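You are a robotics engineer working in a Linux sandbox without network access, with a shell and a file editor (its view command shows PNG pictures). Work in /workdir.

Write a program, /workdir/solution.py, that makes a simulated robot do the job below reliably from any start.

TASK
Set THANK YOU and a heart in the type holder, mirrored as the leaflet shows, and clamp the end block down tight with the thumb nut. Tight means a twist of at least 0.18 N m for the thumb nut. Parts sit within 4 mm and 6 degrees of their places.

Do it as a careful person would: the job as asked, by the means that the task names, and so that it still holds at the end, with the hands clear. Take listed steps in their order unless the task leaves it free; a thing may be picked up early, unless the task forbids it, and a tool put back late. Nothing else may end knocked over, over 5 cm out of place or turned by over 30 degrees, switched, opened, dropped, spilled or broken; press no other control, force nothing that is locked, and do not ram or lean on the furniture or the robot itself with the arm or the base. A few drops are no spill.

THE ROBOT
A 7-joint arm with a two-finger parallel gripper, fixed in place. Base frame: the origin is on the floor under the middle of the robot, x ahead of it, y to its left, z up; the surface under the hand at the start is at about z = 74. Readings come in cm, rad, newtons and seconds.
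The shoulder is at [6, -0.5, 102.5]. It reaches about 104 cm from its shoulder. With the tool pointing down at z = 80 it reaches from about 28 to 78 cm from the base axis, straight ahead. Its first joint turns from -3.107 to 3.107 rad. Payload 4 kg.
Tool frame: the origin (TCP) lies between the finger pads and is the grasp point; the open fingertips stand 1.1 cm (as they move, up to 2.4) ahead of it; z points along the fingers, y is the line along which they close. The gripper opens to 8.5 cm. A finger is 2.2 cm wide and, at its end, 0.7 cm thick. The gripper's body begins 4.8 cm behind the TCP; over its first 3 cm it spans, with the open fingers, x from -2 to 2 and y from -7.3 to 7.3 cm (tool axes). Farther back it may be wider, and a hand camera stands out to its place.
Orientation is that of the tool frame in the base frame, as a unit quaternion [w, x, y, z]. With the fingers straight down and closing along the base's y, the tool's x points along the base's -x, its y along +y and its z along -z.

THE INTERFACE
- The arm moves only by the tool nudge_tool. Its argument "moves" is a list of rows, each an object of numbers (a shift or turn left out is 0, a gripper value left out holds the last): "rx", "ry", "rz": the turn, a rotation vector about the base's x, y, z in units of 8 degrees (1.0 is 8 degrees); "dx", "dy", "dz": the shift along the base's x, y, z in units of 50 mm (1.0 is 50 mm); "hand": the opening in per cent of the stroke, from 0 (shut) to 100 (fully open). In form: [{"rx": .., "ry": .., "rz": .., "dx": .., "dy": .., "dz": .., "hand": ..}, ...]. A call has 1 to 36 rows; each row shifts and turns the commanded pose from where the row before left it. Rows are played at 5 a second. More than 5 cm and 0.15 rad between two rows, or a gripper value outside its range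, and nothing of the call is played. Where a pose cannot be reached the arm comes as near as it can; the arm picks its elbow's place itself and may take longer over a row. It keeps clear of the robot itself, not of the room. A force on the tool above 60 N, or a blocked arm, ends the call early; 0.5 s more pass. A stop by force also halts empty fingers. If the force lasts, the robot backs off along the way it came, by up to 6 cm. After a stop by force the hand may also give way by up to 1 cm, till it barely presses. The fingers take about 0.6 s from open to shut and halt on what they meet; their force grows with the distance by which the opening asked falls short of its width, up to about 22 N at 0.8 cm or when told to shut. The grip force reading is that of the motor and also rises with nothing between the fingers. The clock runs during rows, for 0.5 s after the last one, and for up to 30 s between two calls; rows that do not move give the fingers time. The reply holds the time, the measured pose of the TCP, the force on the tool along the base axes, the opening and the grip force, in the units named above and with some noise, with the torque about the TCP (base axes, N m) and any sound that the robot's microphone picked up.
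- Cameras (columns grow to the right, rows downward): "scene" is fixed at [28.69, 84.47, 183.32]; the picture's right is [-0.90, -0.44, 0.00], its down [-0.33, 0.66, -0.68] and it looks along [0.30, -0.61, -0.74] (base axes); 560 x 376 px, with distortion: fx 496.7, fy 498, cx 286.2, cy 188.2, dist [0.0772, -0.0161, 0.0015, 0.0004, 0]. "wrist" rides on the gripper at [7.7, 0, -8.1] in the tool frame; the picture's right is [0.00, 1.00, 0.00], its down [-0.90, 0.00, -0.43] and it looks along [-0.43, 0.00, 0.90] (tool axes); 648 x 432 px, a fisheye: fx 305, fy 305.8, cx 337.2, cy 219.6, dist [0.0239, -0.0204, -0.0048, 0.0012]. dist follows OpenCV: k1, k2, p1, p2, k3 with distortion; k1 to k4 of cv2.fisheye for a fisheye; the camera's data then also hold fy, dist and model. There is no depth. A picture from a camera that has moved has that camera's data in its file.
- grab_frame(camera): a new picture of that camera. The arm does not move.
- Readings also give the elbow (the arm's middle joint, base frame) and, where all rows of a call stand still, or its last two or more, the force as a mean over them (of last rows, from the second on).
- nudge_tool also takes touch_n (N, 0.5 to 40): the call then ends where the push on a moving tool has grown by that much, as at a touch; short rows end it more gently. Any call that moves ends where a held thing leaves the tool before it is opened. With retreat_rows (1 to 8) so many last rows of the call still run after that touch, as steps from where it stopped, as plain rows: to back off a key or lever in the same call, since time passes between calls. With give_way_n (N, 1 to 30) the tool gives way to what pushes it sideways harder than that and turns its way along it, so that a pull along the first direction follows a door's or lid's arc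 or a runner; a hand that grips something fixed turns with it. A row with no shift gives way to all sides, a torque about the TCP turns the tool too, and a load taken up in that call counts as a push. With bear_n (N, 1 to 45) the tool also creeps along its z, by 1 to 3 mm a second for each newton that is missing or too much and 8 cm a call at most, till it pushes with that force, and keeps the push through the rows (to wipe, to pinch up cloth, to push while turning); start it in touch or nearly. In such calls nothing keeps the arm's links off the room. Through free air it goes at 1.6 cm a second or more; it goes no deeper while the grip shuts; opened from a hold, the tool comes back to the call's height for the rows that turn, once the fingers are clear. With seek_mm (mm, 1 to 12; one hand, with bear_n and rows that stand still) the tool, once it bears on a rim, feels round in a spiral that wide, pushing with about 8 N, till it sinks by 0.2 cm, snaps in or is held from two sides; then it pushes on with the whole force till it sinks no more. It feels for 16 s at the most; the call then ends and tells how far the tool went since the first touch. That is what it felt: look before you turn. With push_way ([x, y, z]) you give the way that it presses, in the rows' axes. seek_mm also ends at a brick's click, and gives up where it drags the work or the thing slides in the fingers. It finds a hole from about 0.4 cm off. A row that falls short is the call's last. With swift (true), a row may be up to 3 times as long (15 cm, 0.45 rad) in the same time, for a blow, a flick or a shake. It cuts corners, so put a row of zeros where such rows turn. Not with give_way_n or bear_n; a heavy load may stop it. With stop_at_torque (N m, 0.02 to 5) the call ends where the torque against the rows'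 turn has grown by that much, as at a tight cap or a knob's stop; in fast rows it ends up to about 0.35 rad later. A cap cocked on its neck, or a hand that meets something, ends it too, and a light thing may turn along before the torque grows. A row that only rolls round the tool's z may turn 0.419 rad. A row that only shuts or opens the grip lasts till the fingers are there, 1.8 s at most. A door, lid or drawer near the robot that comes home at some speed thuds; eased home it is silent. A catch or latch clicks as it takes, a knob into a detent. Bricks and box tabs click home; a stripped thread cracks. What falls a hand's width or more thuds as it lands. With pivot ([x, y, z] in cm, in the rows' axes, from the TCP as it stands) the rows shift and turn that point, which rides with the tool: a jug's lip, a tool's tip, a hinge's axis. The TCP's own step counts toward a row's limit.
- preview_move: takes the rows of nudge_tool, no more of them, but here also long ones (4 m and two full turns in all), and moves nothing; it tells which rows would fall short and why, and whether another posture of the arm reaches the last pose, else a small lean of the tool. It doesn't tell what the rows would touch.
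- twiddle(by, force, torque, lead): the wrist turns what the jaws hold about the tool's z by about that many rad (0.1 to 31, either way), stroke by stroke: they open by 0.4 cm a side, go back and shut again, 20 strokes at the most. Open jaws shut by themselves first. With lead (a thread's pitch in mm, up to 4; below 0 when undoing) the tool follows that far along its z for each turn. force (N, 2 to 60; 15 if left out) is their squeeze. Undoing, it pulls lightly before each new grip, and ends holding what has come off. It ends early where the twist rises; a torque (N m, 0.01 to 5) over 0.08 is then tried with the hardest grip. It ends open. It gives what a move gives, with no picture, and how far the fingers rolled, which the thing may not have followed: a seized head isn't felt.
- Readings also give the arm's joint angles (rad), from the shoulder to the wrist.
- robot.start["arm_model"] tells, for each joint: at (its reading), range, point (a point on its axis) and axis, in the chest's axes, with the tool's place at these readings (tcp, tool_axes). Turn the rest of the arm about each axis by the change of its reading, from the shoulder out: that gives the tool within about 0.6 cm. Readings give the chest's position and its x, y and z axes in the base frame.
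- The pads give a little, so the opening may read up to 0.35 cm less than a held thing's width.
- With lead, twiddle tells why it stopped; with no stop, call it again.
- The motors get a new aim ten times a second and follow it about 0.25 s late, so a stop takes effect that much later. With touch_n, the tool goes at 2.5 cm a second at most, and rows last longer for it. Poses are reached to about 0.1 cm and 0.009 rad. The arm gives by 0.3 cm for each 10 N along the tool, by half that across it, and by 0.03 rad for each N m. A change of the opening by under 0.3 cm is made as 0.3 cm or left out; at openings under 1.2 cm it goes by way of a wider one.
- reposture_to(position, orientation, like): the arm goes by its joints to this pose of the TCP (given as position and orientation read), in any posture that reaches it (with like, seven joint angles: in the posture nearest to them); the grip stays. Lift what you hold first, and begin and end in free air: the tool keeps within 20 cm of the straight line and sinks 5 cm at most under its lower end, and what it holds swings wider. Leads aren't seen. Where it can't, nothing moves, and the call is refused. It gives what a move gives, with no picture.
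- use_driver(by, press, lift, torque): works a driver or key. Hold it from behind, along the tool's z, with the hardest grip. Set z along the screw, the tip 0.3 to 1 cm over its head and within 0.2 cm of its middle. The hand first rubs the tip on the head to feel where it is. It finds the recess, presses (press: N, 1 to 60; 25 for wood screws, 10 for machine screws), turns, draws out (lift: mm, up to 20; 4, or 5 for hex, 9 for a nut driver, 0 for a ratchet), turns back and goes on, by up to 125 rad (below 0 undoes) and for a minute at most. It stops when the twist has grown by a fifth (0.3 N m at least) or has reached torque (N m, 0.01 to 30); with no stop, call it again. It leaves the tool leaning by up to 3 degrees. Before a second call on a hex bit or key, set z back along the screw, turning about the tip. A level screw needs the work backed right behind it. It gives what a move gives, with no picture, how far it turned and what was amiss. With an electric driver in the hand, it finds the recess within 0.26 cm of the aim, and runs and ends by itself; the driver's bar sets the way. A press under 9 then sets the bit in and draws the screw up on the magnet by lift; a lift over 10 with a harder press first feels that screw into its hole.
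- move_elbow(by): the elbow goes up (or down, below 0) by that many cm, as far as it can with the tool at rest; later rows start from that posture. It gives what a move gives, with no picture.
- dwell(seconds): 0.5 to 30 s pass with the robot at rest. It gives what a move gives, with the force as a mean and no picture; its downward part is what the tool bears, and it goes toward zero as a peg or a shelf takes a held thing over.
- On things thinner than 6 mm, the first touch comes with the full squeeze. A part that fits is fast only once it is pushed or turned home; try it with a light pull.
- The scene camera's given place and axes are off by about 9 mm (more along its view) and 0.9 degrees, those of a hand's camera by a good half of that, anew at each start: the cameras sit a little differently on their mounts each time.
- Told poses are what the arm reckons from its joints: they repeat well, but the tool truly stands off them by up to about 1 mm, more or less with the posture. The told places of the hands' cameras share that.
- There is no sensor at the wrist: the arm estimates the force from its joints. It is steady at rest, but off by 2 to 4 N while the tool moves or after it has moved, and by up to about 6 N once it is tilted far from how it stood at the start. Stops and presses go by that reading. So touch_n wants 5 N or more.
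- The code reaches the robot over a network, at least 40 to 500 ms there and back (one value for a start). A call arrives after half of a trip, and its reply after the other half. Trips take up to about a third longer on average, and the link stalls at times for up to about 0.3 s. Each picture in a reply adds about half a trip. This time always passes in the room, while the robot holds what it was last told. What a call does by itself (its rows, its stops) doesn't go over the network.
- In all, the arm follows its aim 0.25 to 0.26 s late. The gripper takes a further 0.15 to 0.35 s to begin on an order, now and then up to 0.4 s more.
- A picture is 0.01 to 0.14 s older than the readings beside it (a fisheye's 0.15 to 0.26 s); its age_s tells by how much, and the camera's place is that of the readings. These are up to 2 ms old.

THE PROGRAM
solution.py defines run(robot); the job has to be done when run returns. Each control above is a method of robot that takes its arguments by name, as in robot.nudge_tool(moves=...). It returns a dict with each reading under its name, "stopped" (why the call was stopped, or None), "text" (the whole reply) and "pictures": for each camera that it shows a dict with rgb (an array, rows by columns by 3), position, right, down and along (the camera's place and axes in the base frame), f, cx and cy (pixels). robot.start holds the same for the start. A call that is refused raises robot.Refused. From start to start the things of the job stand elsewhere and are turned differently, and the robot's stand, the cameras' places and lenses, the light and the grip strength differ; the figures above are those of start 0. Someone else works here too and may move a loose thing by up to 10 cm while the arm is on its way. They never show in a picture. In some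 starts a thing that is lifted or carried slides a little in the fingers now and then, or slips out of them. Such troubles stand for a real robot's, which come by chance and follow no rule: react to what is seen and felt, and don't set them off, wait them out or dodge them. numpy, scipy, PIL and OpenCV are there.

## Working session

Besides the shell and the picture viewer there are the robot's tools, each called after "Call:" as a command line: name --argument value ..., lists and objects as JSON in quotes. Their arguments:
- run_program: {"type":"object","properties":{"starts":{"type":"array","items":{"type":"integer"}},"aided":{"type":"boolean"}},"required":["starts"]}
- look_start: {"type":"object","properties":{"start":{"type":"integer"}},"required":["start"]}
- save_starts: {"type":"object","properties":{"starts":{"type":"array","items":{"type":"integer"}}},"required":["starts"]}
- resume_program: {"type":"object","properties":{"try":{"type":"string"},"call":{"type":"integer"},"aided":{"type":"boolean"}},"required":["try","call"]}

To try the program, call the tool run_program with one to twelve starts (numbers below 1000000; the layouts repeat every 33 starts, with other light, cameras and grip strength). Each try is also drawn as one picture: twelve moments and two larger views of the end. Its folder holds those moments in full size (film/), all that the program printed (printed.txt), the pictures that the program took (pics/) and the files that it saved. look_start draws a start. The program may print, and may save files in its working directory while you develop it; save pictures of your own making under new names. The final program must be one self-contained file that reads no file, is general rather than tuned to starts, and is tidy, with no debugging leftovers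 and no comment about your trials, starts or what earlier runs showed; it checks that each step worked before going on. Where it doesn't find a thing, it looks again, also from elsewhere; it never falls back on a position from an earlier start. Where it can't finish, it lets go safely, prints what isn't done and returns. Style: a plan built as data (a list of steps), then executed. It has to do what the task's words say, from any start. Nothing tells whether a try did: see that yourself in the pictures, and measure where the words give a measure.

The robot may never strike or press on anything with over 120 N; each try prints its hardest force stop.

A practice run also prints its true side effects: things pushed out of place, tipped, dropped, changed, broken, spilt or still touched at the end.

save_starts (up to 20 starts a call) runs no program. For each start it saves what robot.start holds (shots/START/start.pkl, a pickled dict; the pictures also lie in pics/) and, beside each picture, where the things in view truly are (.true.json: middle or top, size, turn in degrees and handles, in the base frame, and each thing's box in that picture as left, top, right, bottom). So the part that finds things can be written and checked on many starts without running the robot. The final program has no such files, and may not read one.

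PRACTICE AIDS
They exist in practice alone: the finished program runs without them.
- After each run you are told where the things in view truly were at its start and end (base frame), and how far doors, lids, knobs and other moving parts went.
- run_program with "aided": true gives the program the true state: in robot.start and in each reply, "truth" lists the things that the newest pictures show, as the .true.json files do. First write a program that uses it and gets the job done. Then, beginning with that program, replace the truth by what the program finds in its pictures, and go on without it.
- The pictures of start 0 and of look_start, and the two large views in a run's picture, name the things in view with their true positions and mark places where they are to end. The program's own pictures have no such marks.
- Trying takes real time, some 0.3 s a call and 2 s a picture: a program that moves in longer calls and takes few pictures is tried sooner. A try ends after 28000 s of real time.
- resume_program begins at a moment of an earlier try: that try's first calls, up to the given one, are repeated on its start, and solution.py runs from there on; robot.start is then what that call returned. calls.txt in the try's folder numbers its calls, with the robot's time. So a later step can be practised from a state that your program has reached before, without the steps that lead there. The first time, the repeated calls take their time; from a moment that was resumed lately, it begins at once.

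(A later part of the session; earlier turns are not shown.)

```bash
        """The best way to move a part that the arm can follow; after repeated misses, another one."""
        ways = transfers(part, self.goal(part), self.free_spot(part), self.scene(part, 0.2), self.overhang)
        usable = []
        for transfer in itertools.islice(ways, 40):
            pick, put = (hand_pose(pose @ np.linalg.inv(transfer.hold)) for pose in (part.pose, transfer.target))
            if self.arm.can_follow([lifted(pick, 4), pick, lifted(pick, 4), lifted(put, 4), put]):
                usable.append(transfer)
                if len(usable) >= misses:
                    break
        if not usable:
            raise Missed(f"no way to grip the {part.name}")
        return usable[-1]

    def pick(self, part, transfer):
        """Grips a part, after a last look at it. Gives False if it has shifted, so that the grip needs new thought."""
        def grip_pose(back=0.0):
            pose = hand_pose(part.pose @ np.linalg.inv(transfer.hold))
            return pose + np.r_[turn("ZX", pose[3:5]) @ UP * back, 0, 0, 0]

        expected = part.centre.copy()
        self.arm.open(transfer.width + FINGER_PLAY)
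        self.cruise(grip_pose(4.0))
        if not self.track(part, [self.look()]):
            raise Missed(f"the {part.name} isn't where it was")
        if np.linalg.norm(part.centre - expected) > 0.5:
            return False
        self.arm.move([grip_pose(3.0), grip_pose()], 0.45, touch_n=8)
        if not self.arm.grip(transfer.width):
            raise Missed(f"the fingers didn't meet the {part.name}")
        self.carried = part, transfer.hold
        self.check_hold(self.look(), [0.15, 0.05, 0.08, 0, 0.5, 0], (0,))
        return True

    def check_hold(self, view, spread, slides):
        """Measures how the carried part sits between the fingers, where it may have slid."""
        part, hold = self.carried
        level = turn("z", self.arm.pose[3])
        fits = [fit_edges(part, frame(-slide * UP) @ self.arm.frame @ hold, [view], self.scene(part), spread, level,
                          (4, 3, 2, 2)) for slide in slides]
        pose, support = fits[np.argmax([support - 0.1 * slide for (_, support), slide in zip(fits, slides)])]
        if support > 0.45:
            self.carried = part, np.linalg.inv(self.arm.frame) @ pose

    def put(self, part, transfer):
        """Carries the held part to its target, lowers it by feel, and lets go."""
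        def hand_at(shift):
            target = self.holder.pose @ frame(shift) @ local
            return hand_pose(target @ np.linalg.inv(self.carried[1]))

        local = np.linalg.inv(self.holder.pose) @ transfer.target
        typeset = transfer.into_holder and part.name in LINE
        depth = (RAIL_TOP if typeset else STUD_TOP) - (local[2, 3] - part.size[2] / 2) if transfer.into_holder else 0.6
        aims = [(-0.35, 0), (-0.4, 0.1), (-0.4, -0.1), (-0.6, 0), (-0.5, 0.2), (-0.5, -0.2)] if typeset else (
            [(0, 0)] + oval(0.09, 0.09, count=6) + oval(0.18, 0.18, count=8))
        for x, y in aims:
            self.cruise(hand_at([x, y, depth + 0.5]), 1.3)
            view = self.look()
            self.check_hold(view, [0.06, 0.06, 0.3, 0, 2.5, 0], (0, 0.3, 0.6))
            if transfer.into_holder:
                self.refit_holder(view, part)
            over = hand_at([x, y, 0])
            seat = over[2]
            over = self.arm.move_exactly(lifted(over, max(self.arm.pose[2] - seat - 0.3, depth + 0.3)), 0.5)
            self.arm.feel([lifted(over, seat - 0.1 - over[2])], 0.12, touch_n=6)
            if self.arm.frame[2, 3] - seat < min(0.6 * depth, 1.0) or not transfer.into_holder:
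                break
        else:
            raise Missed(f"the {part.name} doesn't go in")
        if typeset:
            self.arm.feel([np.r_[hand_at([0, y, 0])[:2], self.arm.pose[2:]]], 0.08, touch_n=7)
        self.release(self.holder.pose @ local, transfer.width)

    def refit_holder(self, view, carried):
        """Takes out the arm's small error in this posture, by the holder as it looks from here."""
        blockers = Boxes.joined([self.scene(self.holder), carried.solid.at(self.arm.frame @ self.carried[1])])
        pose, support = fit_edges(self.holder, self.holder.pose, [view], blockers, [0.03, 0.05, 0, 0, 0, 0.02],
                                  self.holder.pose[:3, :3], (3, 3, 2))
        if support > 0.5:
            self.holder.pose = pose

    def release(self, pose, width):
        self.carried[0].pose, self.carried = pose, None
        self.arm.open(width + FINGER_PLAY)
        self.arm.move([lifted(self.arm.pose, 4.5)], 1.0, rest=1)

    def let_go(self):
        """Leaves the hand empty and clear: a part still in it is set down on the table."""
        try:
            if self.carried and self.arm.gripped:
                part, hold = self.carried
                pose = resting(part, (self.arm.frame @ hold)[:3, :3], self.free_spot(part))
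                down = hand_pose(pose @ np.linalg.inv(hold))
                self.cruise(lifted(down, 1.5), 1.3)
                self.arm.feel([lifted(down, -0.3)], 0.15, touch_n=6)
                return self.release(pose, self.arm.opening)
        except Missed:
            pass
        if self.carried:
            part, hold = self.carried
            part.pose, self.carried = self.arm.frame @ hold, None
        self.arm.open(self.arm.opening + 0.6 if self.arm.opening > 0.5 else 0)
        self.arm.feel([lifted(self.arm.pose, max(0.5, self.table + 8 - self.arm.pose[2]))], 1.0)

    def check(self, names):
        """Looks along the holder at the parts that are set. Till the end block is on, it mends what is amiss."""
        self.arm.open(STROKE)
        views = [self.look_at(apply(self.holder.pose, [x, 0, 3]), 120, distance=17, slant=20) for x in (-4, -11, -18)]
        parts = [self.parts[name] for name in names]
        amiss = [part for part in parts if not (self.track(part, views) and self.in_place(part, 0.3))]
        if amiss and END in names:
            raise Failed("not seen in place: " + ", ".join(part.name for part in amiss))
        for part in amiss:
            self.find(part)
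            self.place(part.name)

    # The thumb nut.

    def nut_poses(self):
        """Hand poses round the nut, by their angle from the middle of a stroke, and half a stroke's angle.

        The fingertips pass just over the type. Where the stud is far off, the hand leans and strokes are short.
        """
        stud = apply(self.holder.pose, [STUD_X, 0, FLOOR + TYPE_HEIGHT + RELIEF + 0.15])

        def pose_at(angle, lean):
            pose = np.r_[stud, heading(stud - SHOULDER) - 180 + angle, 0, lean]
            pose[:3] += hand_frame(pose)[:3, 0] * min(lean / 25, 0.5) + 1.1 * np.sin(np.radians(lean)) * UP * 0
            pose[2] = stud[2] + 1.1 * np.sin(np.radians(lean))
            return pose

        for lean in range(0, 41, 2):
            for half in (75, 45, 30):
                if all(within_reach(pose_at(angle, lean)) for angle in (-half, 0, half)):
                    return lambda angle: pose_at(angle, lean), half
        raise Failed("the stud is out of reach")

    def tighten(self):
        """Runs the nut down stroke by stroke, and on in short steps till it takes the twist aimed at."""
        pose_at, half = self.nut_poses()
        nut, width = self.parts[NUT], 2 * NUT_RADIUS

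        def arc(start, end):
            return [pose_at(angle) for angle in np.linspace(start, end, 1 + int(np.ceil(abs(end - start) / 5)))[1:]]

        self.arm.open(width + 1.0)
        self.cruise(lifted(pose_at(half), 2.5))
        self.arm.move([pose_at(half)], 0.4, touch_n=8)
        idle, twists, turned = [], [], 0
        while turned < 9 * 360:
            angle, seated = half, False
            try:
                if not self.arm.grip(width):
                    raise Failed("the thumb nut isn't on the stud")
                while angle > -half + 4 and not (seated and len(twists) % 4 == 0):
                    if seated or twists[-1:] > [0.1]:
                        self.arm.feel(arc(angle, angle - 5), 1.0)
                    else:
                        self.arm.feel(arc(angle, -half), 1.0, stop_at_torque=0.25)
                    reached = self.arm.pose[3] - pose_at(0)[3]
                    turned, angle = turned + max(angle - reached, 3), reached
                    if turned < 4 * 360:
                        idle.append(self.arm.twist(3))
                        continue
                    twist = self.arm.twist(4) - np.mean(idle)
                    if twist > 0.1:
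                        twist = (twist + 2 * (self.arm.twist(9) - np.mean(idle))) / 3
                    twists.append(twist)
                    seated = twist > 0.1
                    if twist > TWIST_AIM:
                        break
            except Missed:
                turned += 10
            self.arm.open(width + 1.0)
            if max(twists, default=0) > TWIST_AIM or sum(twist > TIGHT for twist in twists) >= 8:
                break
            self.arm.move([pose_at(angle)] + arc(angle, half), 1.0)
        self.arm.move([lifted(self.arm.pose, 4.5)], 1.0)
        nut.pose = self.goal(nut) @ frame(-THREAD_TRAVEL * UP)
        if max(twists, default=0) < TIGHT:
            raise Failed("the thumb nut didn't come tight")


def run(robot):
    job = Job(robot)
    for number, (_, step, arguments) in enumerate(PLAN):
        try:
            getattr(job, step)(*arguments)
        except (Failed, Missed, robot.Refused) as trouble:
            print(f"Stopped: {trouble}.\nNot done:", "; ".join(title for title, _, _ in PLAN[number:]))
            job.let_go()
            return
    job.arm.feel([lifted(job.arm.pose, 4)], 2.0)
    print("The line is set and the thumb nut is tight.")
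EOF
sed -i 's/^import itertools$/import heapq\nimport itertools\nfrom dataclasses import dataclass/' src/a_head.py
cat > dev/tail.py <<'EOF'


# ---- development wrapper (not part of the final program)
import pickle as _pk, time as _tm, traceback as _tb
_LOG=open('log.txt','w'); _SH=[]; _ST={'truth':{},'tag':'','job':None}
np.set_printoptions(suppress=True,linewidth=200,precision=2)
def _log(*a): print('[%.0f]'%_ST['job'].arm.reading['time'],*a,file=_LOG,flush=True)
def _short(n):
    if n.startswith('letter'): return n.split()[1].upper()
    return {'heart type block':'heart','blank space block':'space'}.get(n,n)
def _tr(n):
    t=_ST['truth'].get(n); return '' if not t else f"TRUE {t['centre']} y{t.get('yaw')} t{t.get('tilt')}"
def _ps(T): return 'None' if T is None else f"{T[:3,3].round(2)} y{heading(T[:,0]):.1f} up{T[2,:3].round(2)}"
class _Rob:
    def __init__(s,r): s._r=r; s.start=r.start; s.Refused=r.Refused; s.n=0
    def __getattr__(s,k):
        f=getattr(s._r,k)
        def g(**kw):
            s.n+=1; r=f(**kw)
            for t in r.get('truth') or []: _ST['truth'][_short(t['name'])]=t
            if k=='grab_frame':
                j=_ST['job']; d=dict(r['pictures']['wrist']); d['jpg']=cv2.imencode('.png',d.pop('rgb'))[1]
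                d.update(tag=_ST['tag'],call=s.n,truth=r.get('truth'),reading={a:b for a,b in j.arm.reading.items() if a not in('pictures','text','truth','arm_model')},
                   mount=j.mount,tint=j.tint,table=j.table,poses={t.name:t.pose for t in (j.holder,j.case,*j.parts.values())},carried=j.carried and (j.carried[0].name,j.carried[1]))
                _SH.append(d)
            elif k=='preview_move':
                if 'would fall short' in r['text'] or not _ST.get('pv'): _log('preview',r['text'][:200].replace('\n',' | ')); _ST['pv']=1
            else:
                snd=[l[:80] for l in r['text'].split('\n') if 'sound' in l or 'heard' in l or 'microphone' in l]
                if r['stopped'] or snd: _log('  call',s.n,'STOP',(r['stopped'] or '')[:90],r['position'],r['wrist_force'],snd)
            return r
        return g
def _wrap(cls,name,before=None,after=None):
    f=getattr(cls,name)
    def g(self,*a,**k):
        old=_ST['tag']
        if before: before(self,*a)
        try: r=f(self,*a,**k)
        except (Missed,Failed) as e:
            if not getattr(e,'told',0): _log('RAISE',type(e).__name__,e,'in',name); e.told=1
            raise
        finally: _ST['tag']=old
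        if after: after(self,r,*a)
        return r
    setattr(cls,name,g)
def _tag(t):
    def b(self,*a): _ST['tag']=t+' '+(getattr(a[0],'name',str(a[0])) if a and not isinstance(a[0],np.ndarray) else '')
    return b
_fe=fit_edges
def fit_edges(*a,**k):
    r=_fe(*a,**k); _ST['sup']=r[1]; _ST['fit']=r[0]; return r
_lk=Evidence.likeness
def _lk2(self,p):
    r=_lk(self,p); _ST['lk']=r[0]; return r
Evidence.likeness=_lk2
def _b_place(self,n): _ST['tag']='place '+n; _log('PLACE',n,'call',self.arm.robot.n,'shot',len(_SH),'cpu',round(_tm.process_time()))
_wrap(Job,'place',_b_place)
_wrap(Job,'survey_case',_tag('sweep'))
_wrap(Job,'calibrate',_tag('calib'),lambda s,r,*a:_log('calib',r,s.mount,round(s.table,3),'case',_ps(s.case.pose),_tr('type case'),'missing',[n for n in WIDTHS if s.parts[n].pose is None]))
_wrap(Job,'survey_holder',_tag('holder'),lambda s,r:_log('holder',apply(s.holder.pose,[-10.3,0,0]),round(heading(s.holder.pose[:,0]),2),_tr('type holder')))
_wrap(Job,'track',None,lambda s,r,p,v:(not r or not _ST['tag'].startswith('calib')) and _log('  track',p.name,r,'sup %.2f lk %.2f'%(_ST['sup'],_ST.get('lk',0)),_ps(_ST['fit']),_tr(p.name)))
_wrap(Evidence,'best_pose',None,lambda s,r,sp:_log('    cand',s.part.name,np.round(sp,1),'%.2f'%r[0],_ps(r[1])))
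_wrap(Job,'spot',None,lambda s,r,p,*a:_log('  spot',p.name,r,_ps(p.pose),_tr(p.name)))
_wrap(Job,'search',lambda s,p,pl:(_tag('search')(s,p),_log('SEARCH',p.name,pl,'call',s.arm.robot.n,'shot',len(_SH))))
_wrap(Job,'choose',None,lambda s,r,p,m:_log('  choose',hand_pose(p.pose@np.linalg.inv(r.hold)),'->',hand_pose(r.target@np.linalg.inv(r.hold)),r.into_holder,'w',r.width,'hold',r.hold[:3,3]))
_wrap(Job,'pick',_tag('pick')); _wrap(Job,'put',_tag('put')); _wrap(Job,'check',_tag('check')); _wrap(Job,'tighten',lambda s:_log('TIGHTEN call',s.arm.robot.n,s.nut_poses()[0](0),s.nut_poses()[1]))
_wrap(Job,'check_hold',lambda s,*a:_ST.update(h=s.carried[1]),lambda s,r,*a:_log('  hold',s.carried[1][:3,3],'d',s.carried[1][:3,3]-_ST['h'][:3,3],'ang %.1f'%angle_between(s.carried[1],_ST['h']),'est',(s.arm.frame@s.carried[1])[:3,3],_tr(s.carried[0].name)))
_wrap(Job,'refit_holder',None,lambda s,r,*a:_log('  holder',apply(s.holder.pose,[-10.3,0,0]),'%.2f'%_ST['sup']))
_wrap(Job,'release',lambda s,pose,w:_log('  release z err %.2f'%((s.arm.frame@s.carried[1])[2,3]-pose[2,3]),s.arm.reading['wrist_force'],_tr(s.carried[0].name)))
_wrap(Job,'let_go',lambda s:_log('LET_GO',s.arm.pose,s.arm.opening))
_wrap(Arm,'twist',None,lambda s,r,n:_log('  twist',n,'%.2f'%r,'yaw %.0f z %.2f'%(s.pose[3],s.frame[2,3]),s.opening,s.reading['wrist_force'],_tr(NUT)))
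_ji=Job.__init__
def _ji2(self,r): _ji(self,r); _ST['job']=self
Job.__init__=_ji2
_run=run
def run(robot):
    try: _run(_Rob(robot))
    except Exception: _log(_tb.format_exc()); print(_tb.format_exc()[-600:])
    finally:
        _log('END cpu',round(_tm.process_time()),{n:(t['centre'],t.get('yaw'),t.get('tilt')) for n,t in _ST['truth'].items()})
        _pk.dump(_SH,open('shots.pkl','wb'))
EOF
cat > build.sh <<'EOF'
#!/bin/bash
cd /workdir; cat src/[a-y]_*.py > /tmp/core.py
if [ "$1" = final ]; then cp /tmp/core.py solution.py; else cat /tmp/core.py dev/tail.py $1 > solution.py; fi
python -m py_compile solution.py && wc -l solution.py
EOF
chmod +x build.sh; ./build.sh
cat > /tmp/t4.py <<'EOF'
exec(open('/workdir/dev/lib.py').read())
import time
np.set_printoptions(suppress=True,precision=2,linewidth=200)
class R:
    start={'position':[50,0,100],'orientation':[0,0.707,0.707,0],'width':8.5}
for st in (3,17):
    T=truth(st); J=Job(R()); h=T['type holder']['centre']; J.holder.pose=frame([h[0],h[1]-10.3,74],turn('z',-90)); c=T['type case']; J.case.pose=frame([*c['centre'][:2],74],turn('z',c['yaw']))
    for n,p in J.parts.items():
        if n in T: p.pose=resting(p,turn('z',T[n]['yaw']),np.array([*T[n]['centre'][:2],74.5 if n in WIDTHS else 74]))
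    for n in LINE+[END,NUT]:
        p=J.parts[n]
        if p.pose is None: p.pose=J.goal(p); continue
        for k in range(3):
            t0=time.time(); r=next(transfers(p,J.goal(p),J.free_spot(p),J.scene(p,0.2),J.overhang))
            print(n,hand_pose(p.pose@np.linalg.inv(r.hold)),hand_pose(r.target@np.linalg.inv(r.hold)),r.into_holder,r.width,r.hold[:3,3],round(time.time()-t0,1)); p.pose=r.target
            if r.into_holder: break
    print(J.nut_poses()[0](0),J.nut_poses()[1])
EOF
python /tmp/t4.py
```

```text
1393 solution.pyTraceback (most recent call last):
  File "/tmp/t4.py", line 7, in <module>
    T=truth(st); J=Job(R()); h=T['type holder']['centre']; J.holder.pose=frame([h[0],h[1]-10.3,74],turn('z',-90)); c=T['type case']; J.case.pose=frame([*c['centre'][:2],74],turn('z',c['yaw']))
                                                                                                                     ~^^^^^^^^^^^^^
KeyError: 'type case'
```

```bash
cd /workdir && ls && cat build.sh && cat src/a_head.py src/b_geo.py src/c_shapes.py
```

```text
__pycache__
build.sh
dev
pics
runs
shots
solution.py
src
start0
#!/bin/bash
cd /workdir; cat src/[a-y]_*.py > /tmp/core.py
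if [ "$1" = final ]; then cp /tmp/core.py solution.py; else cat /tmp/core.py dev/tail.py $1 > solution.py; fi
python -m py_compile solution.py && wc -l solution.py
"""Sets THANK YOU and a heart in the type holder and clamps the end block with the thumb nut.

All things are found with the wrist camera, by fitting their known shapes to its pictures.
Lengths are in cm and angles in degrees. A frame is a 4x4 matrix. A hand pose is the array
(x, y, z of the fingertips, yaw, roll, tilt); a tilt above 0 brings the camera on top.
"""
import heapq
import itertools
from dataclasses import dataclass

import cv2
import numpy as np
from scipy.optimize import least_squares
from scipy.spatial.transform import Rotation

LINE = ["T", "H", "A", "N", "K", "space", "Y", "O", "U", "heart"]      # from the red stop on
END, NUT = "end block", "thumb nut"

PLAN = [
    ("find the type case and calibrate the camera", "survey_case", ()),
    ("find the type holder", "survey_holder", ()),
    *[(f"set the {name} block", "place", (name,)) for name in LINE],
    ("check the line of type", "check", (LINE,)),
    ("put the end block over the stud", "place", (END,)),
    ("put the thumb nut on the stud", "place", (NUT,)),
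    ("tighten the thumb nut", "tighten", ()),
    ("check the finished holder", "check", (LINE + [END, NUT],)),
]

# The robot.
SHOULDER = np.array([6.0, -0.5, 102.5])
UPPER_ARM, FOREARM, WRIST_TO_TIP, TCP_TO_TIP = 42.1, 31.4, 33.35, 2.4
REACH = (33.0, 72.3)                    # comfortable distances from shoulder to wrist
STROKE = 8.5
CAMERA = np.array([7.7, 0.0, -10.5])    # from the fingertips, in the tool's axes
TABLE_GUESS = 74.0

# The holder's frame lies on the table under the red stop's inner face; the stud is toward -x.
FLOOR, RAIL_TOP, STUD_X, STUD_TOP = 1.2, 2.0, -19.45, 4.0
CASE_FLOOR = 0.5
WIDTHS = {"T": 1.5, "H": 1.8, "A": 2.0, "N": 1.8, "K": 1.7, "space": 1.1, "Y": 1.6, "O": 2.0,
          "U": 1.7, "heart": 2.2, "L": 1.2, "E": 1.3, "V": 1.9}
TYPE_DEPTH, TYPE_HEIGHT, RELIEF, SPACE_HEIGHT, TYPE_GAP = 2.4, 2.0, 0.3, 1.9, 0.012
END_SIZE, NUT_RADIUS, NUT_HEIGHT = (3.4, 2.4, 1.6), 1.31, 1.6
HOLE_RADIUS = {END: 0.35, NUT: 0.3}
THREAD_TRAVEL = 0.6                     # from where the nut meets the thread to its seat
TIGHT, TWIST_AIM = 0.18, 0.26           # N m


class Failed(Exception):
    """A step of the plan can't be finished."""


class Missed(Exception):
    """One attempt at moving a part went wrong; the part has to be found again."""


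# ------------------------------------------------------------------------------------ geometry

UP = np.array([0.0, 0.0, 1.0])
DOWN = np.diag([-1.0, 1.0, -1.0])
QUARTER_TURNS = Rotation.create_group("O").as_matrix().round()


def turn(axes, angles):
    return Rotation.from_euler(axes, angles, degrees=True).as_matrix()


def frame(origin=(0, 0, 0), axes=np.eye(3)):
    result = np.eye(4)
    result[:3, :3], result[:3, 3] = axes, origin
    return result


def apply(pose, points):
    return np.asarray(points, float) @ pose[:3, :3].T + pose[:3, 3]


def unit(vectors):
    return vectors / (np.linalg.norm(vectors, axis=-1, keepdims=True) + 1e-9)


def ramp(values, low, high):
    return np.clip((values - low) / (high - low), 0, 1)


def angle_between(a, b):
    return np.degrees(np.arccos(np.clip((np.trace(a[:3, :3].T @ b[:3, :3]) - 1) / 2, -1, 1)))


def heading(vector):
    return np.degrees(np.arctan2(vector[1], vector[0]))


def lifted(pose, height):
    """A hand pose moved straight up."""
    return pose + np.array([0, 0, height, 0, 0, 0])


def plane_grid(pose, half_x, half_y, step):
    """Points of a frame's xy plane, laid out like a picture taken from above."""
    x, y = np.meshgrid(np.arange(-half_x, half_x + step / 2, step), np.arange(half_y, -half_y - step / 2, -step))
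    return apply(pose, np.dstack([x, y, 0 * x]))


class Boxes:
    """A set of oriented boxes."""

    def __init__(self, centres, axes, halves):
        self.centres, self.axes, self.halves = centres, axes, halves

    @classmethod
    def spanning(cls, *spans):
        spans = np.array(spans, float).reshape(-1, 3, 2)
        return cls(spans.mean(2), np.tile(np.eye(3), (len(spans), 1, 1)), np.ptp(spans, axis=2) / 2)

    @classmethod
    def joined(cls, sets):
        return cls(*(np.concatenate([getattr(s, key) for s in sets]) for key in ("centres", "axes", "halves")))

    def at(self, pose):
        return Boxes(apply(pose, self.centres), pose[:3, :3] @ self.axes, self.halves)

    def corners(self):
        signs = np.array(list(itertools.product((-1, 1), repeat=3)))
        return self.centres[:, None] + np.einsum("bij,bcj->bci", self.axes, self.halves[:, None] * signs)

    def grown(self, margin):
        return Boxes(self.centres, self.axes, self.halves + margin)

    def first_hit(self, starts, ends):
        """For lines from the starts to the ends: the share of the way at which they meet a box, else 1."""
        start = np.einsum("bpi,bij->bpj", np.atleast_2d(starts) - self.centres[:, None], self.axes)
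        way = np.einsum("pi,bij->bpj", ends - starts, self.axes) + 1e-9
        near, far = (-self.halves[:, None] - start) / way, (self.halves[:, None] - start) / way
        enter, leave = np.minimum(near, far).max(2), np.maximum(near, far).min(2)
        return np.where((enter < leave) & (leave > 0), enter, 1).min(0, initial=1)

    def heights(self, points):
        """How high the boxes reach over some points."""
        feet = points.reshape(-1, 3) * [1, 1, 0]
        return 200 * (1 - self.first_hit(feet + 200 * UP, feet)).reshape(points.shape[:-1])

    def clearance(self, other, shifts=((0, 0, 0),)):
        """The least gap to the other boxes (below 0 where they overlap), for each shift of these."""
        mine, theirs = np.broadcast_arrays(self.axes.transpose(0, 2, 1)[:, None], other.axes.transpose(0, 2, 1))
        crossed = np.cross(mine[:, :, :, None], theirs[:, :, None]).reshape(*mine.shape[:2], 9, 3)
        crossed = np.where(np.linalg.norm(crossed, axis=3, keepdims=True) < 1e-3, mine[:, :, :1], crossed)
        lines = unit(np.concatenate([mine, theirs, crossed], 2))
        extent = (np.einsum("abli,ai->abl", abs(np.einsum("ablk,abik->abli", lines, mine)), self.halves)
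                  + np.einsum("abli,bi->abl", abs(np.einsum("ablk,abik->abli", lines, theirs)), other.halves))
        apart = np.einsum("ablk,abk->abl", lines, other.centres - self.centres[:, None])
        return (abs(apart[..., None] - lines @ np.transpose(shifts)) - extent[..., None]).max(2).min((0, 1))


def hand_frame(pose):
    return frame(pose[:3], turn("ZXY", pose[3:]) @ DOWN)


def hand_pose(hand):
    """The hand pose of a frame, with the yaw on the side that the last joint can turn through."""
    yaw, roll, tilt = Rotation.from_matrix(hand[:3, :3] @ DOWN).as_euler("ZXY", degrees=True)
    outward = heading(hand[:3, 3] - SHOULDER)
    return np.array([*hand[:3, 3], outward - (outward - yaw) % 360, roll, tilt])


def gripper_boxes(opening, closing_to=None):
    """The gripper in the hand's frame; with closing_to, the room that the fingers sweep as well."""
    inner, outer = (opening if closing_to is None else closing_to) / 2, opening / 2
    side = [((-1.1, 1.1), (inner, outer + 0.7), (-3.8, 0)),
            ((-1.4, 1.4), (outer, outer + 1.6), (-6.2, -2.2)),
            ((-1.9, 1.9), (outer, min(outer + 4.6, 7.3)), (-10.2, -5.4))]
    other_side = [(x, (-y[1], -y[0]), z) for x, y, z in side]
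    return Boxes.spanning(*side, *other_side, ((-2.0, 2.0), (-4, 4), (-10.2, -7.2)))


def hand_boxes(opening, closing_to=None):
    """The gripper with the wrist and the camera behind it."""
    behind = Boxes.spanning(((-4.6, 4.6), (-4.6, 4.6), (-WRIST_TO_TIP, -10.2)), ((4.6, 10), (-2.5, 2.5), (-15, -9.5)))
    return Boxes.joined([gripper_boxes(opening, closing_to), behind])


def within_reach(pose):
    """Whether the arm, elbow up, holds the hand pose with room to spare in its joints."""
    pointing = hand_frame(pose)[:3, 2]
    to_wrist = pose[:3] - WRIST_TO_TIP * pointing - SHOULDER
    distance, way = np.linalg.norm(to_wrist), unit(to_wrist)
    if not REACH[0] < distance < REACH[1] or not 25 < (heading(pose[:3] - SHOULDER) - pose[3]) % 360 < 335:
        return False
    along = (distance ** 2 + UPPER_ARM ** 2 - FOREARM ** 2) / (2 * distance)
    elbow = along * way + np.sqrt(UPPER_ARM ** 2 - along ** 2) * unit(UP - way[2] * way)
    return -0.38 < unit(to_wrist - elbow) @ pointing < 0.92


# -------------------------------------------------------------------------------------- shapes

BRASS, GOLD, DARK, BLACK, RED, WOOD = range(6)      # colour classes
CREASE, CONTOUR, GLYPH = range(3)                   # kinds of edge


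def oval(a, b, start=0, end=360, count=24, y=0):
    angles = np.radians(np.linspace(start, end, count, endpoint=abs(end - start) < 360))
    return list(zip(a * np.cos(angles), y + b * np.sin(angles)))


def mirrored(half):
    return half + [(-x, y) for x, y in reversed(half) if x]


# The type faces as seen from above, in 0.1 mm, with the gold on the left of each outline.
GLYPHS = {
    "T": [mirrored([(18, -85), (18, 55), (62, 55), (62, 85)])],
    "H": [mirrored([(33, -15), (33, -85), (71, -85), (71, 85), (33, 85), (33, 15)])],
    "A": [mirrored([(32, -53), (44, -85), (80, -85), (19, 85)]), [(0, 42), (22, -22), (-22, -22)]],
    "N": [[(-72, -85), (-36, -85), (35, 24), (35, -85), (72, -85), (72, 85), (36, 85), (-35, -24), (-35, 85),
           (-72, 85)]],
    "K": [[(-69, -85), (-25, -85), (32, -8), (32, -85), (69, -85), (69, 85), (32, 85), (32, 12), (-23, 85),
           (-66, 85), (0, 2)]],
    "Y": [mirrored([(18, -85), (18, -15), (73, 85), (35, 85), (0, 14)])],
    "O": [oval(84, 85), oval(47, 53, 360, 0)],
    "U": [oval(68, 62, 180, 360, 9, -23) + [(68, 85), (31, 85)] + oval(31, 31, 360, 180, 7, -22)
          + [(-31, 85), (-68, 85)]],
    "heart": [mirrored([(0, -83), (16, -60), (50, -30), (78, -2), (92, 26), (89, 52), (72, 74), (45, 82), (18, 72),
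                        (0, 46)])],
    "L": [[(-45, -85), (45, -85), (45, 85), (9, 85), (9, -55), (-45, -55)]],
    "E": [[(-50, -85), (50, -85), (50, 85), (-50, 85), (-50, 55), (13, 55), (13, 15), (-43, 15), (-43, -15),
           (13, -15), (13, -55), (-50, -55)]],
    "V": [mirrored([(21, -85), (82, 85), (45, 85), (0, -44)])],
}


def glyph_depth(name, points):
    """How far points of a block's top lie inside its glyph; below 0 outside."""
    mask = cv2.fillPoly(np.zeros((301, 301), np.uint8),
                        [np.round(np.add(loop, 150)).astype(np.int32) for loop in GLYPHS[name]], 1)
    depth = cv2.distanceTransform(mask, cv2.DIST_L2, 5) - cv2.distanceTransform(1 - mask, cv2.DIST_L2, 5)
    column, row = np.moveaxis(np.round(points[..., :2] * 100 + 150).astype(int), -1, 0)
    return depth[row, column] / 100


class Thing:
    """A rigid thing: its solid, samples of its edges and of its skin, and where it was last seen.

    A row of edges holds a point, the edge's direction, the two faces' normals and the kind of edge.
    A row of skin holds a point, its normal, the area that it stands for and its colour class.
    """

    def __init__(self, name, *spans):
        self.name, self.solid, self.pose = name, Boxes.spanning(*spans), None
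        self.edges, self.skin = np.zeros((0, 13)), np.zeros((0, 8))
        self.symmetries = [np.eye(3)]

    def add_edge(self, start, end, normal, other_normal, kind=CREASE, step=0.2):
        way = np.subtract(end, start)
        count = max(1, round(np.linalg.norm(way) / step))
        rows = [[*(start + way * (i + 0.5) / count), *unit(way), *normal, *other_normal, kind] for i in range(count)]
        self.edges = np.vstack([self.edges, rows])

    def add_loop(self, outline, z, kind=CREASE, facing=UP, walled=False, step=0.2):
        for a, b in zip(outline, outline[1:] + outline[:1]):
            wall = unit(np.array([b[1] - a[1], a[0] - b[0], 0])) if walled else facing
            self.add_edge(np.array([*a, z]), np.array([*b, z]), facing, wall, kind, step)

    def add_prism(self, outline, half_height, colour, kind):
        """The edges and the skin of an upright prism round the origin."""
        corners = np.array([[x, y, 0] for x, y in outline])
        sides = np.roll(corners, -1, 0) - corners
        normals = unit(np.cross(sides, UP))
        for corner, side, normal, before in zip(corners, sides, normals, np.roll(normals, 1, 0)):
            self.add_edge(corner - half_height * UP, corner + half_height * UP, normal, before, kind)
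            shares = (0.5,) if kind == CONTOUR else (0.12, 0.5, 0.88)
            area = np.linalg.norm(side) * 2 * half_height / (3 * len(shares))
            self.add_skin([corner + side * share + height * half_height * UP
                           for share in shares for height in (-0.75, 0, 0.75)], normal, area, colour)
        for sign in (1, -1):
            self.add_loop(outline, sign * half_height, facing=sign * UP, walled=True)
            points = plane_grid(frame(sign * half_height * UP), 1.4, 1.4, 0.56).reshape(-1, 3)
            inside = (((points[:, None] - corners) * normals).sum(2) < -0.08).all(1)
            self.add_skin(points[inside], sign * UP, 0.56 ** 2, colour)

    def add_skin(self, points, normal, area, colour):
        self.skin = np.vstack([self.skin, [[*point, *normal, area, colour] for point in points]])

    @property
    def centre(self):
        return self.pose[:3, 3]

    def boxes(self):
        return self.solid.at(self.pose)


def rectangle(xs, ys):
    return [(xs[0], ys[0]), (xs[1], ys[0]), (xs[1], ys[1]), (xs[0], ys[1])]


def make_part(name):
    """A loose part, with its frame in the middle of its body."""
    size = {END: END_SIZE, NUT: (2 * NUT_RADIUS, 2 * NUT_RADIUS, NUT_HEIGHT)}.get(name) or (
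        WIDTHS[name], TYPE_DEPTH, TYPE_HEIGHT if name in GLYPHS else SPACE_HEIGHT)
    spans, top = [(-length / 2, length / 2) for length in size], size[2] / 2
    part = Thing(name, [*spans[:2], (-top, top + RELIEF * (name in GLYPHS))])
    part.size, part.colour = np.array(size), BRASS if name in WIDTHS else DARK
    if name == NUT:
        part.add_prism(oval(NUT_RADIUS, NUT_RADIUS), top, DARK, CONTOUR)
    else:
        part.add_prism(rectangle(*spans[:2]), top, part.colour, CREASE)
    if name in GLYPHS:
        for loop in GLYPHS[name]:
            part.add_loop([(x / 100, y / 100) for x, y in loop], top + RELIEF, GLYPH, step=0.12)
        part.skin = part.skin[part.skin[:, 5] < 0.5]
        face = plane_grid(frame(top * UP), size[0] / 2 - 0.12, size[1] / 2 - 0.15, 0.07).reshape(-1, 3)
        depth = glyph_depth(name, face)
        for points, colour in ((face[depth > 0.1] + RELIEF * UP, GOLD), (face[depth < -0.19], DARK)):
            part.add_skin(points[np.linspace(0, len(points) - 1, 24).astype(int)], UP, size[0] * size[1] / 48, colour)
    elif name != "space":
        for sign in (1, -1):
            part.add_loop(oval(HOLE_RADIUS[name], HOLE_RADIUS[name], count=16), sign * top, facing=sign * UP)
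            part.add_skin([(x, y, sign * top) for x, y in oval(0.13, 0.13, count=5)], sign * UP, 0.3, BLACK)
    spins = 24 if name == NUT else 2 if name in ("H", "N", "O", "space", END) else 1
    flips = (0,) if name in GLYPHS else (0, 180)
    part.symmetries = [turn("zx", [360 * i / spins, flip]) for flip in flips for i in range(spins)]
    return part


def make_holder():
    plate = ((-22.55, 1.95), (-3.2, 3.2), (0, FLOOR))
    rails = [((-21.15, 0), ys, (FLOOR, RAIL_TOP)) for ys in ((1.33, 2.1), (-2.1, -1.33))]
    stop = ((0, 1.4), (-2.1, 2.1), (FLOOR, 2.5))
    stud = ((STUD_X - 0.25, STUD_X + 0.25), (-0.25, 0.25), (FLOOR, STUD_TOP))
    holder = Thing("type holder", plate, *rails, stop, stud)
    for (xs, ys, zs), bevel in zip((plate, *rails, stop), (0.1, 0.02, 0.02, 0.03)):
        holder.add_loop(rectangle(np.add(xs, (bevel, -bevel)), np.add(ys, (bevel, -bevel))), zs[1], step=0.3)
    return holder


def make_case():
    xs, ys, rim = (-12.5, 12.5), (-6.75, 6.75), (0, 0.9)
    return Thing("type case", (xs, ys, (0, CASE_FLOOR)), (xs, (-6.75, -6.3), rim), (xs, (6.3, 6.75), rim),
                 ((-12.5, -12.05), ys, rim), ((12.05, 12.5), ys, rim))
```

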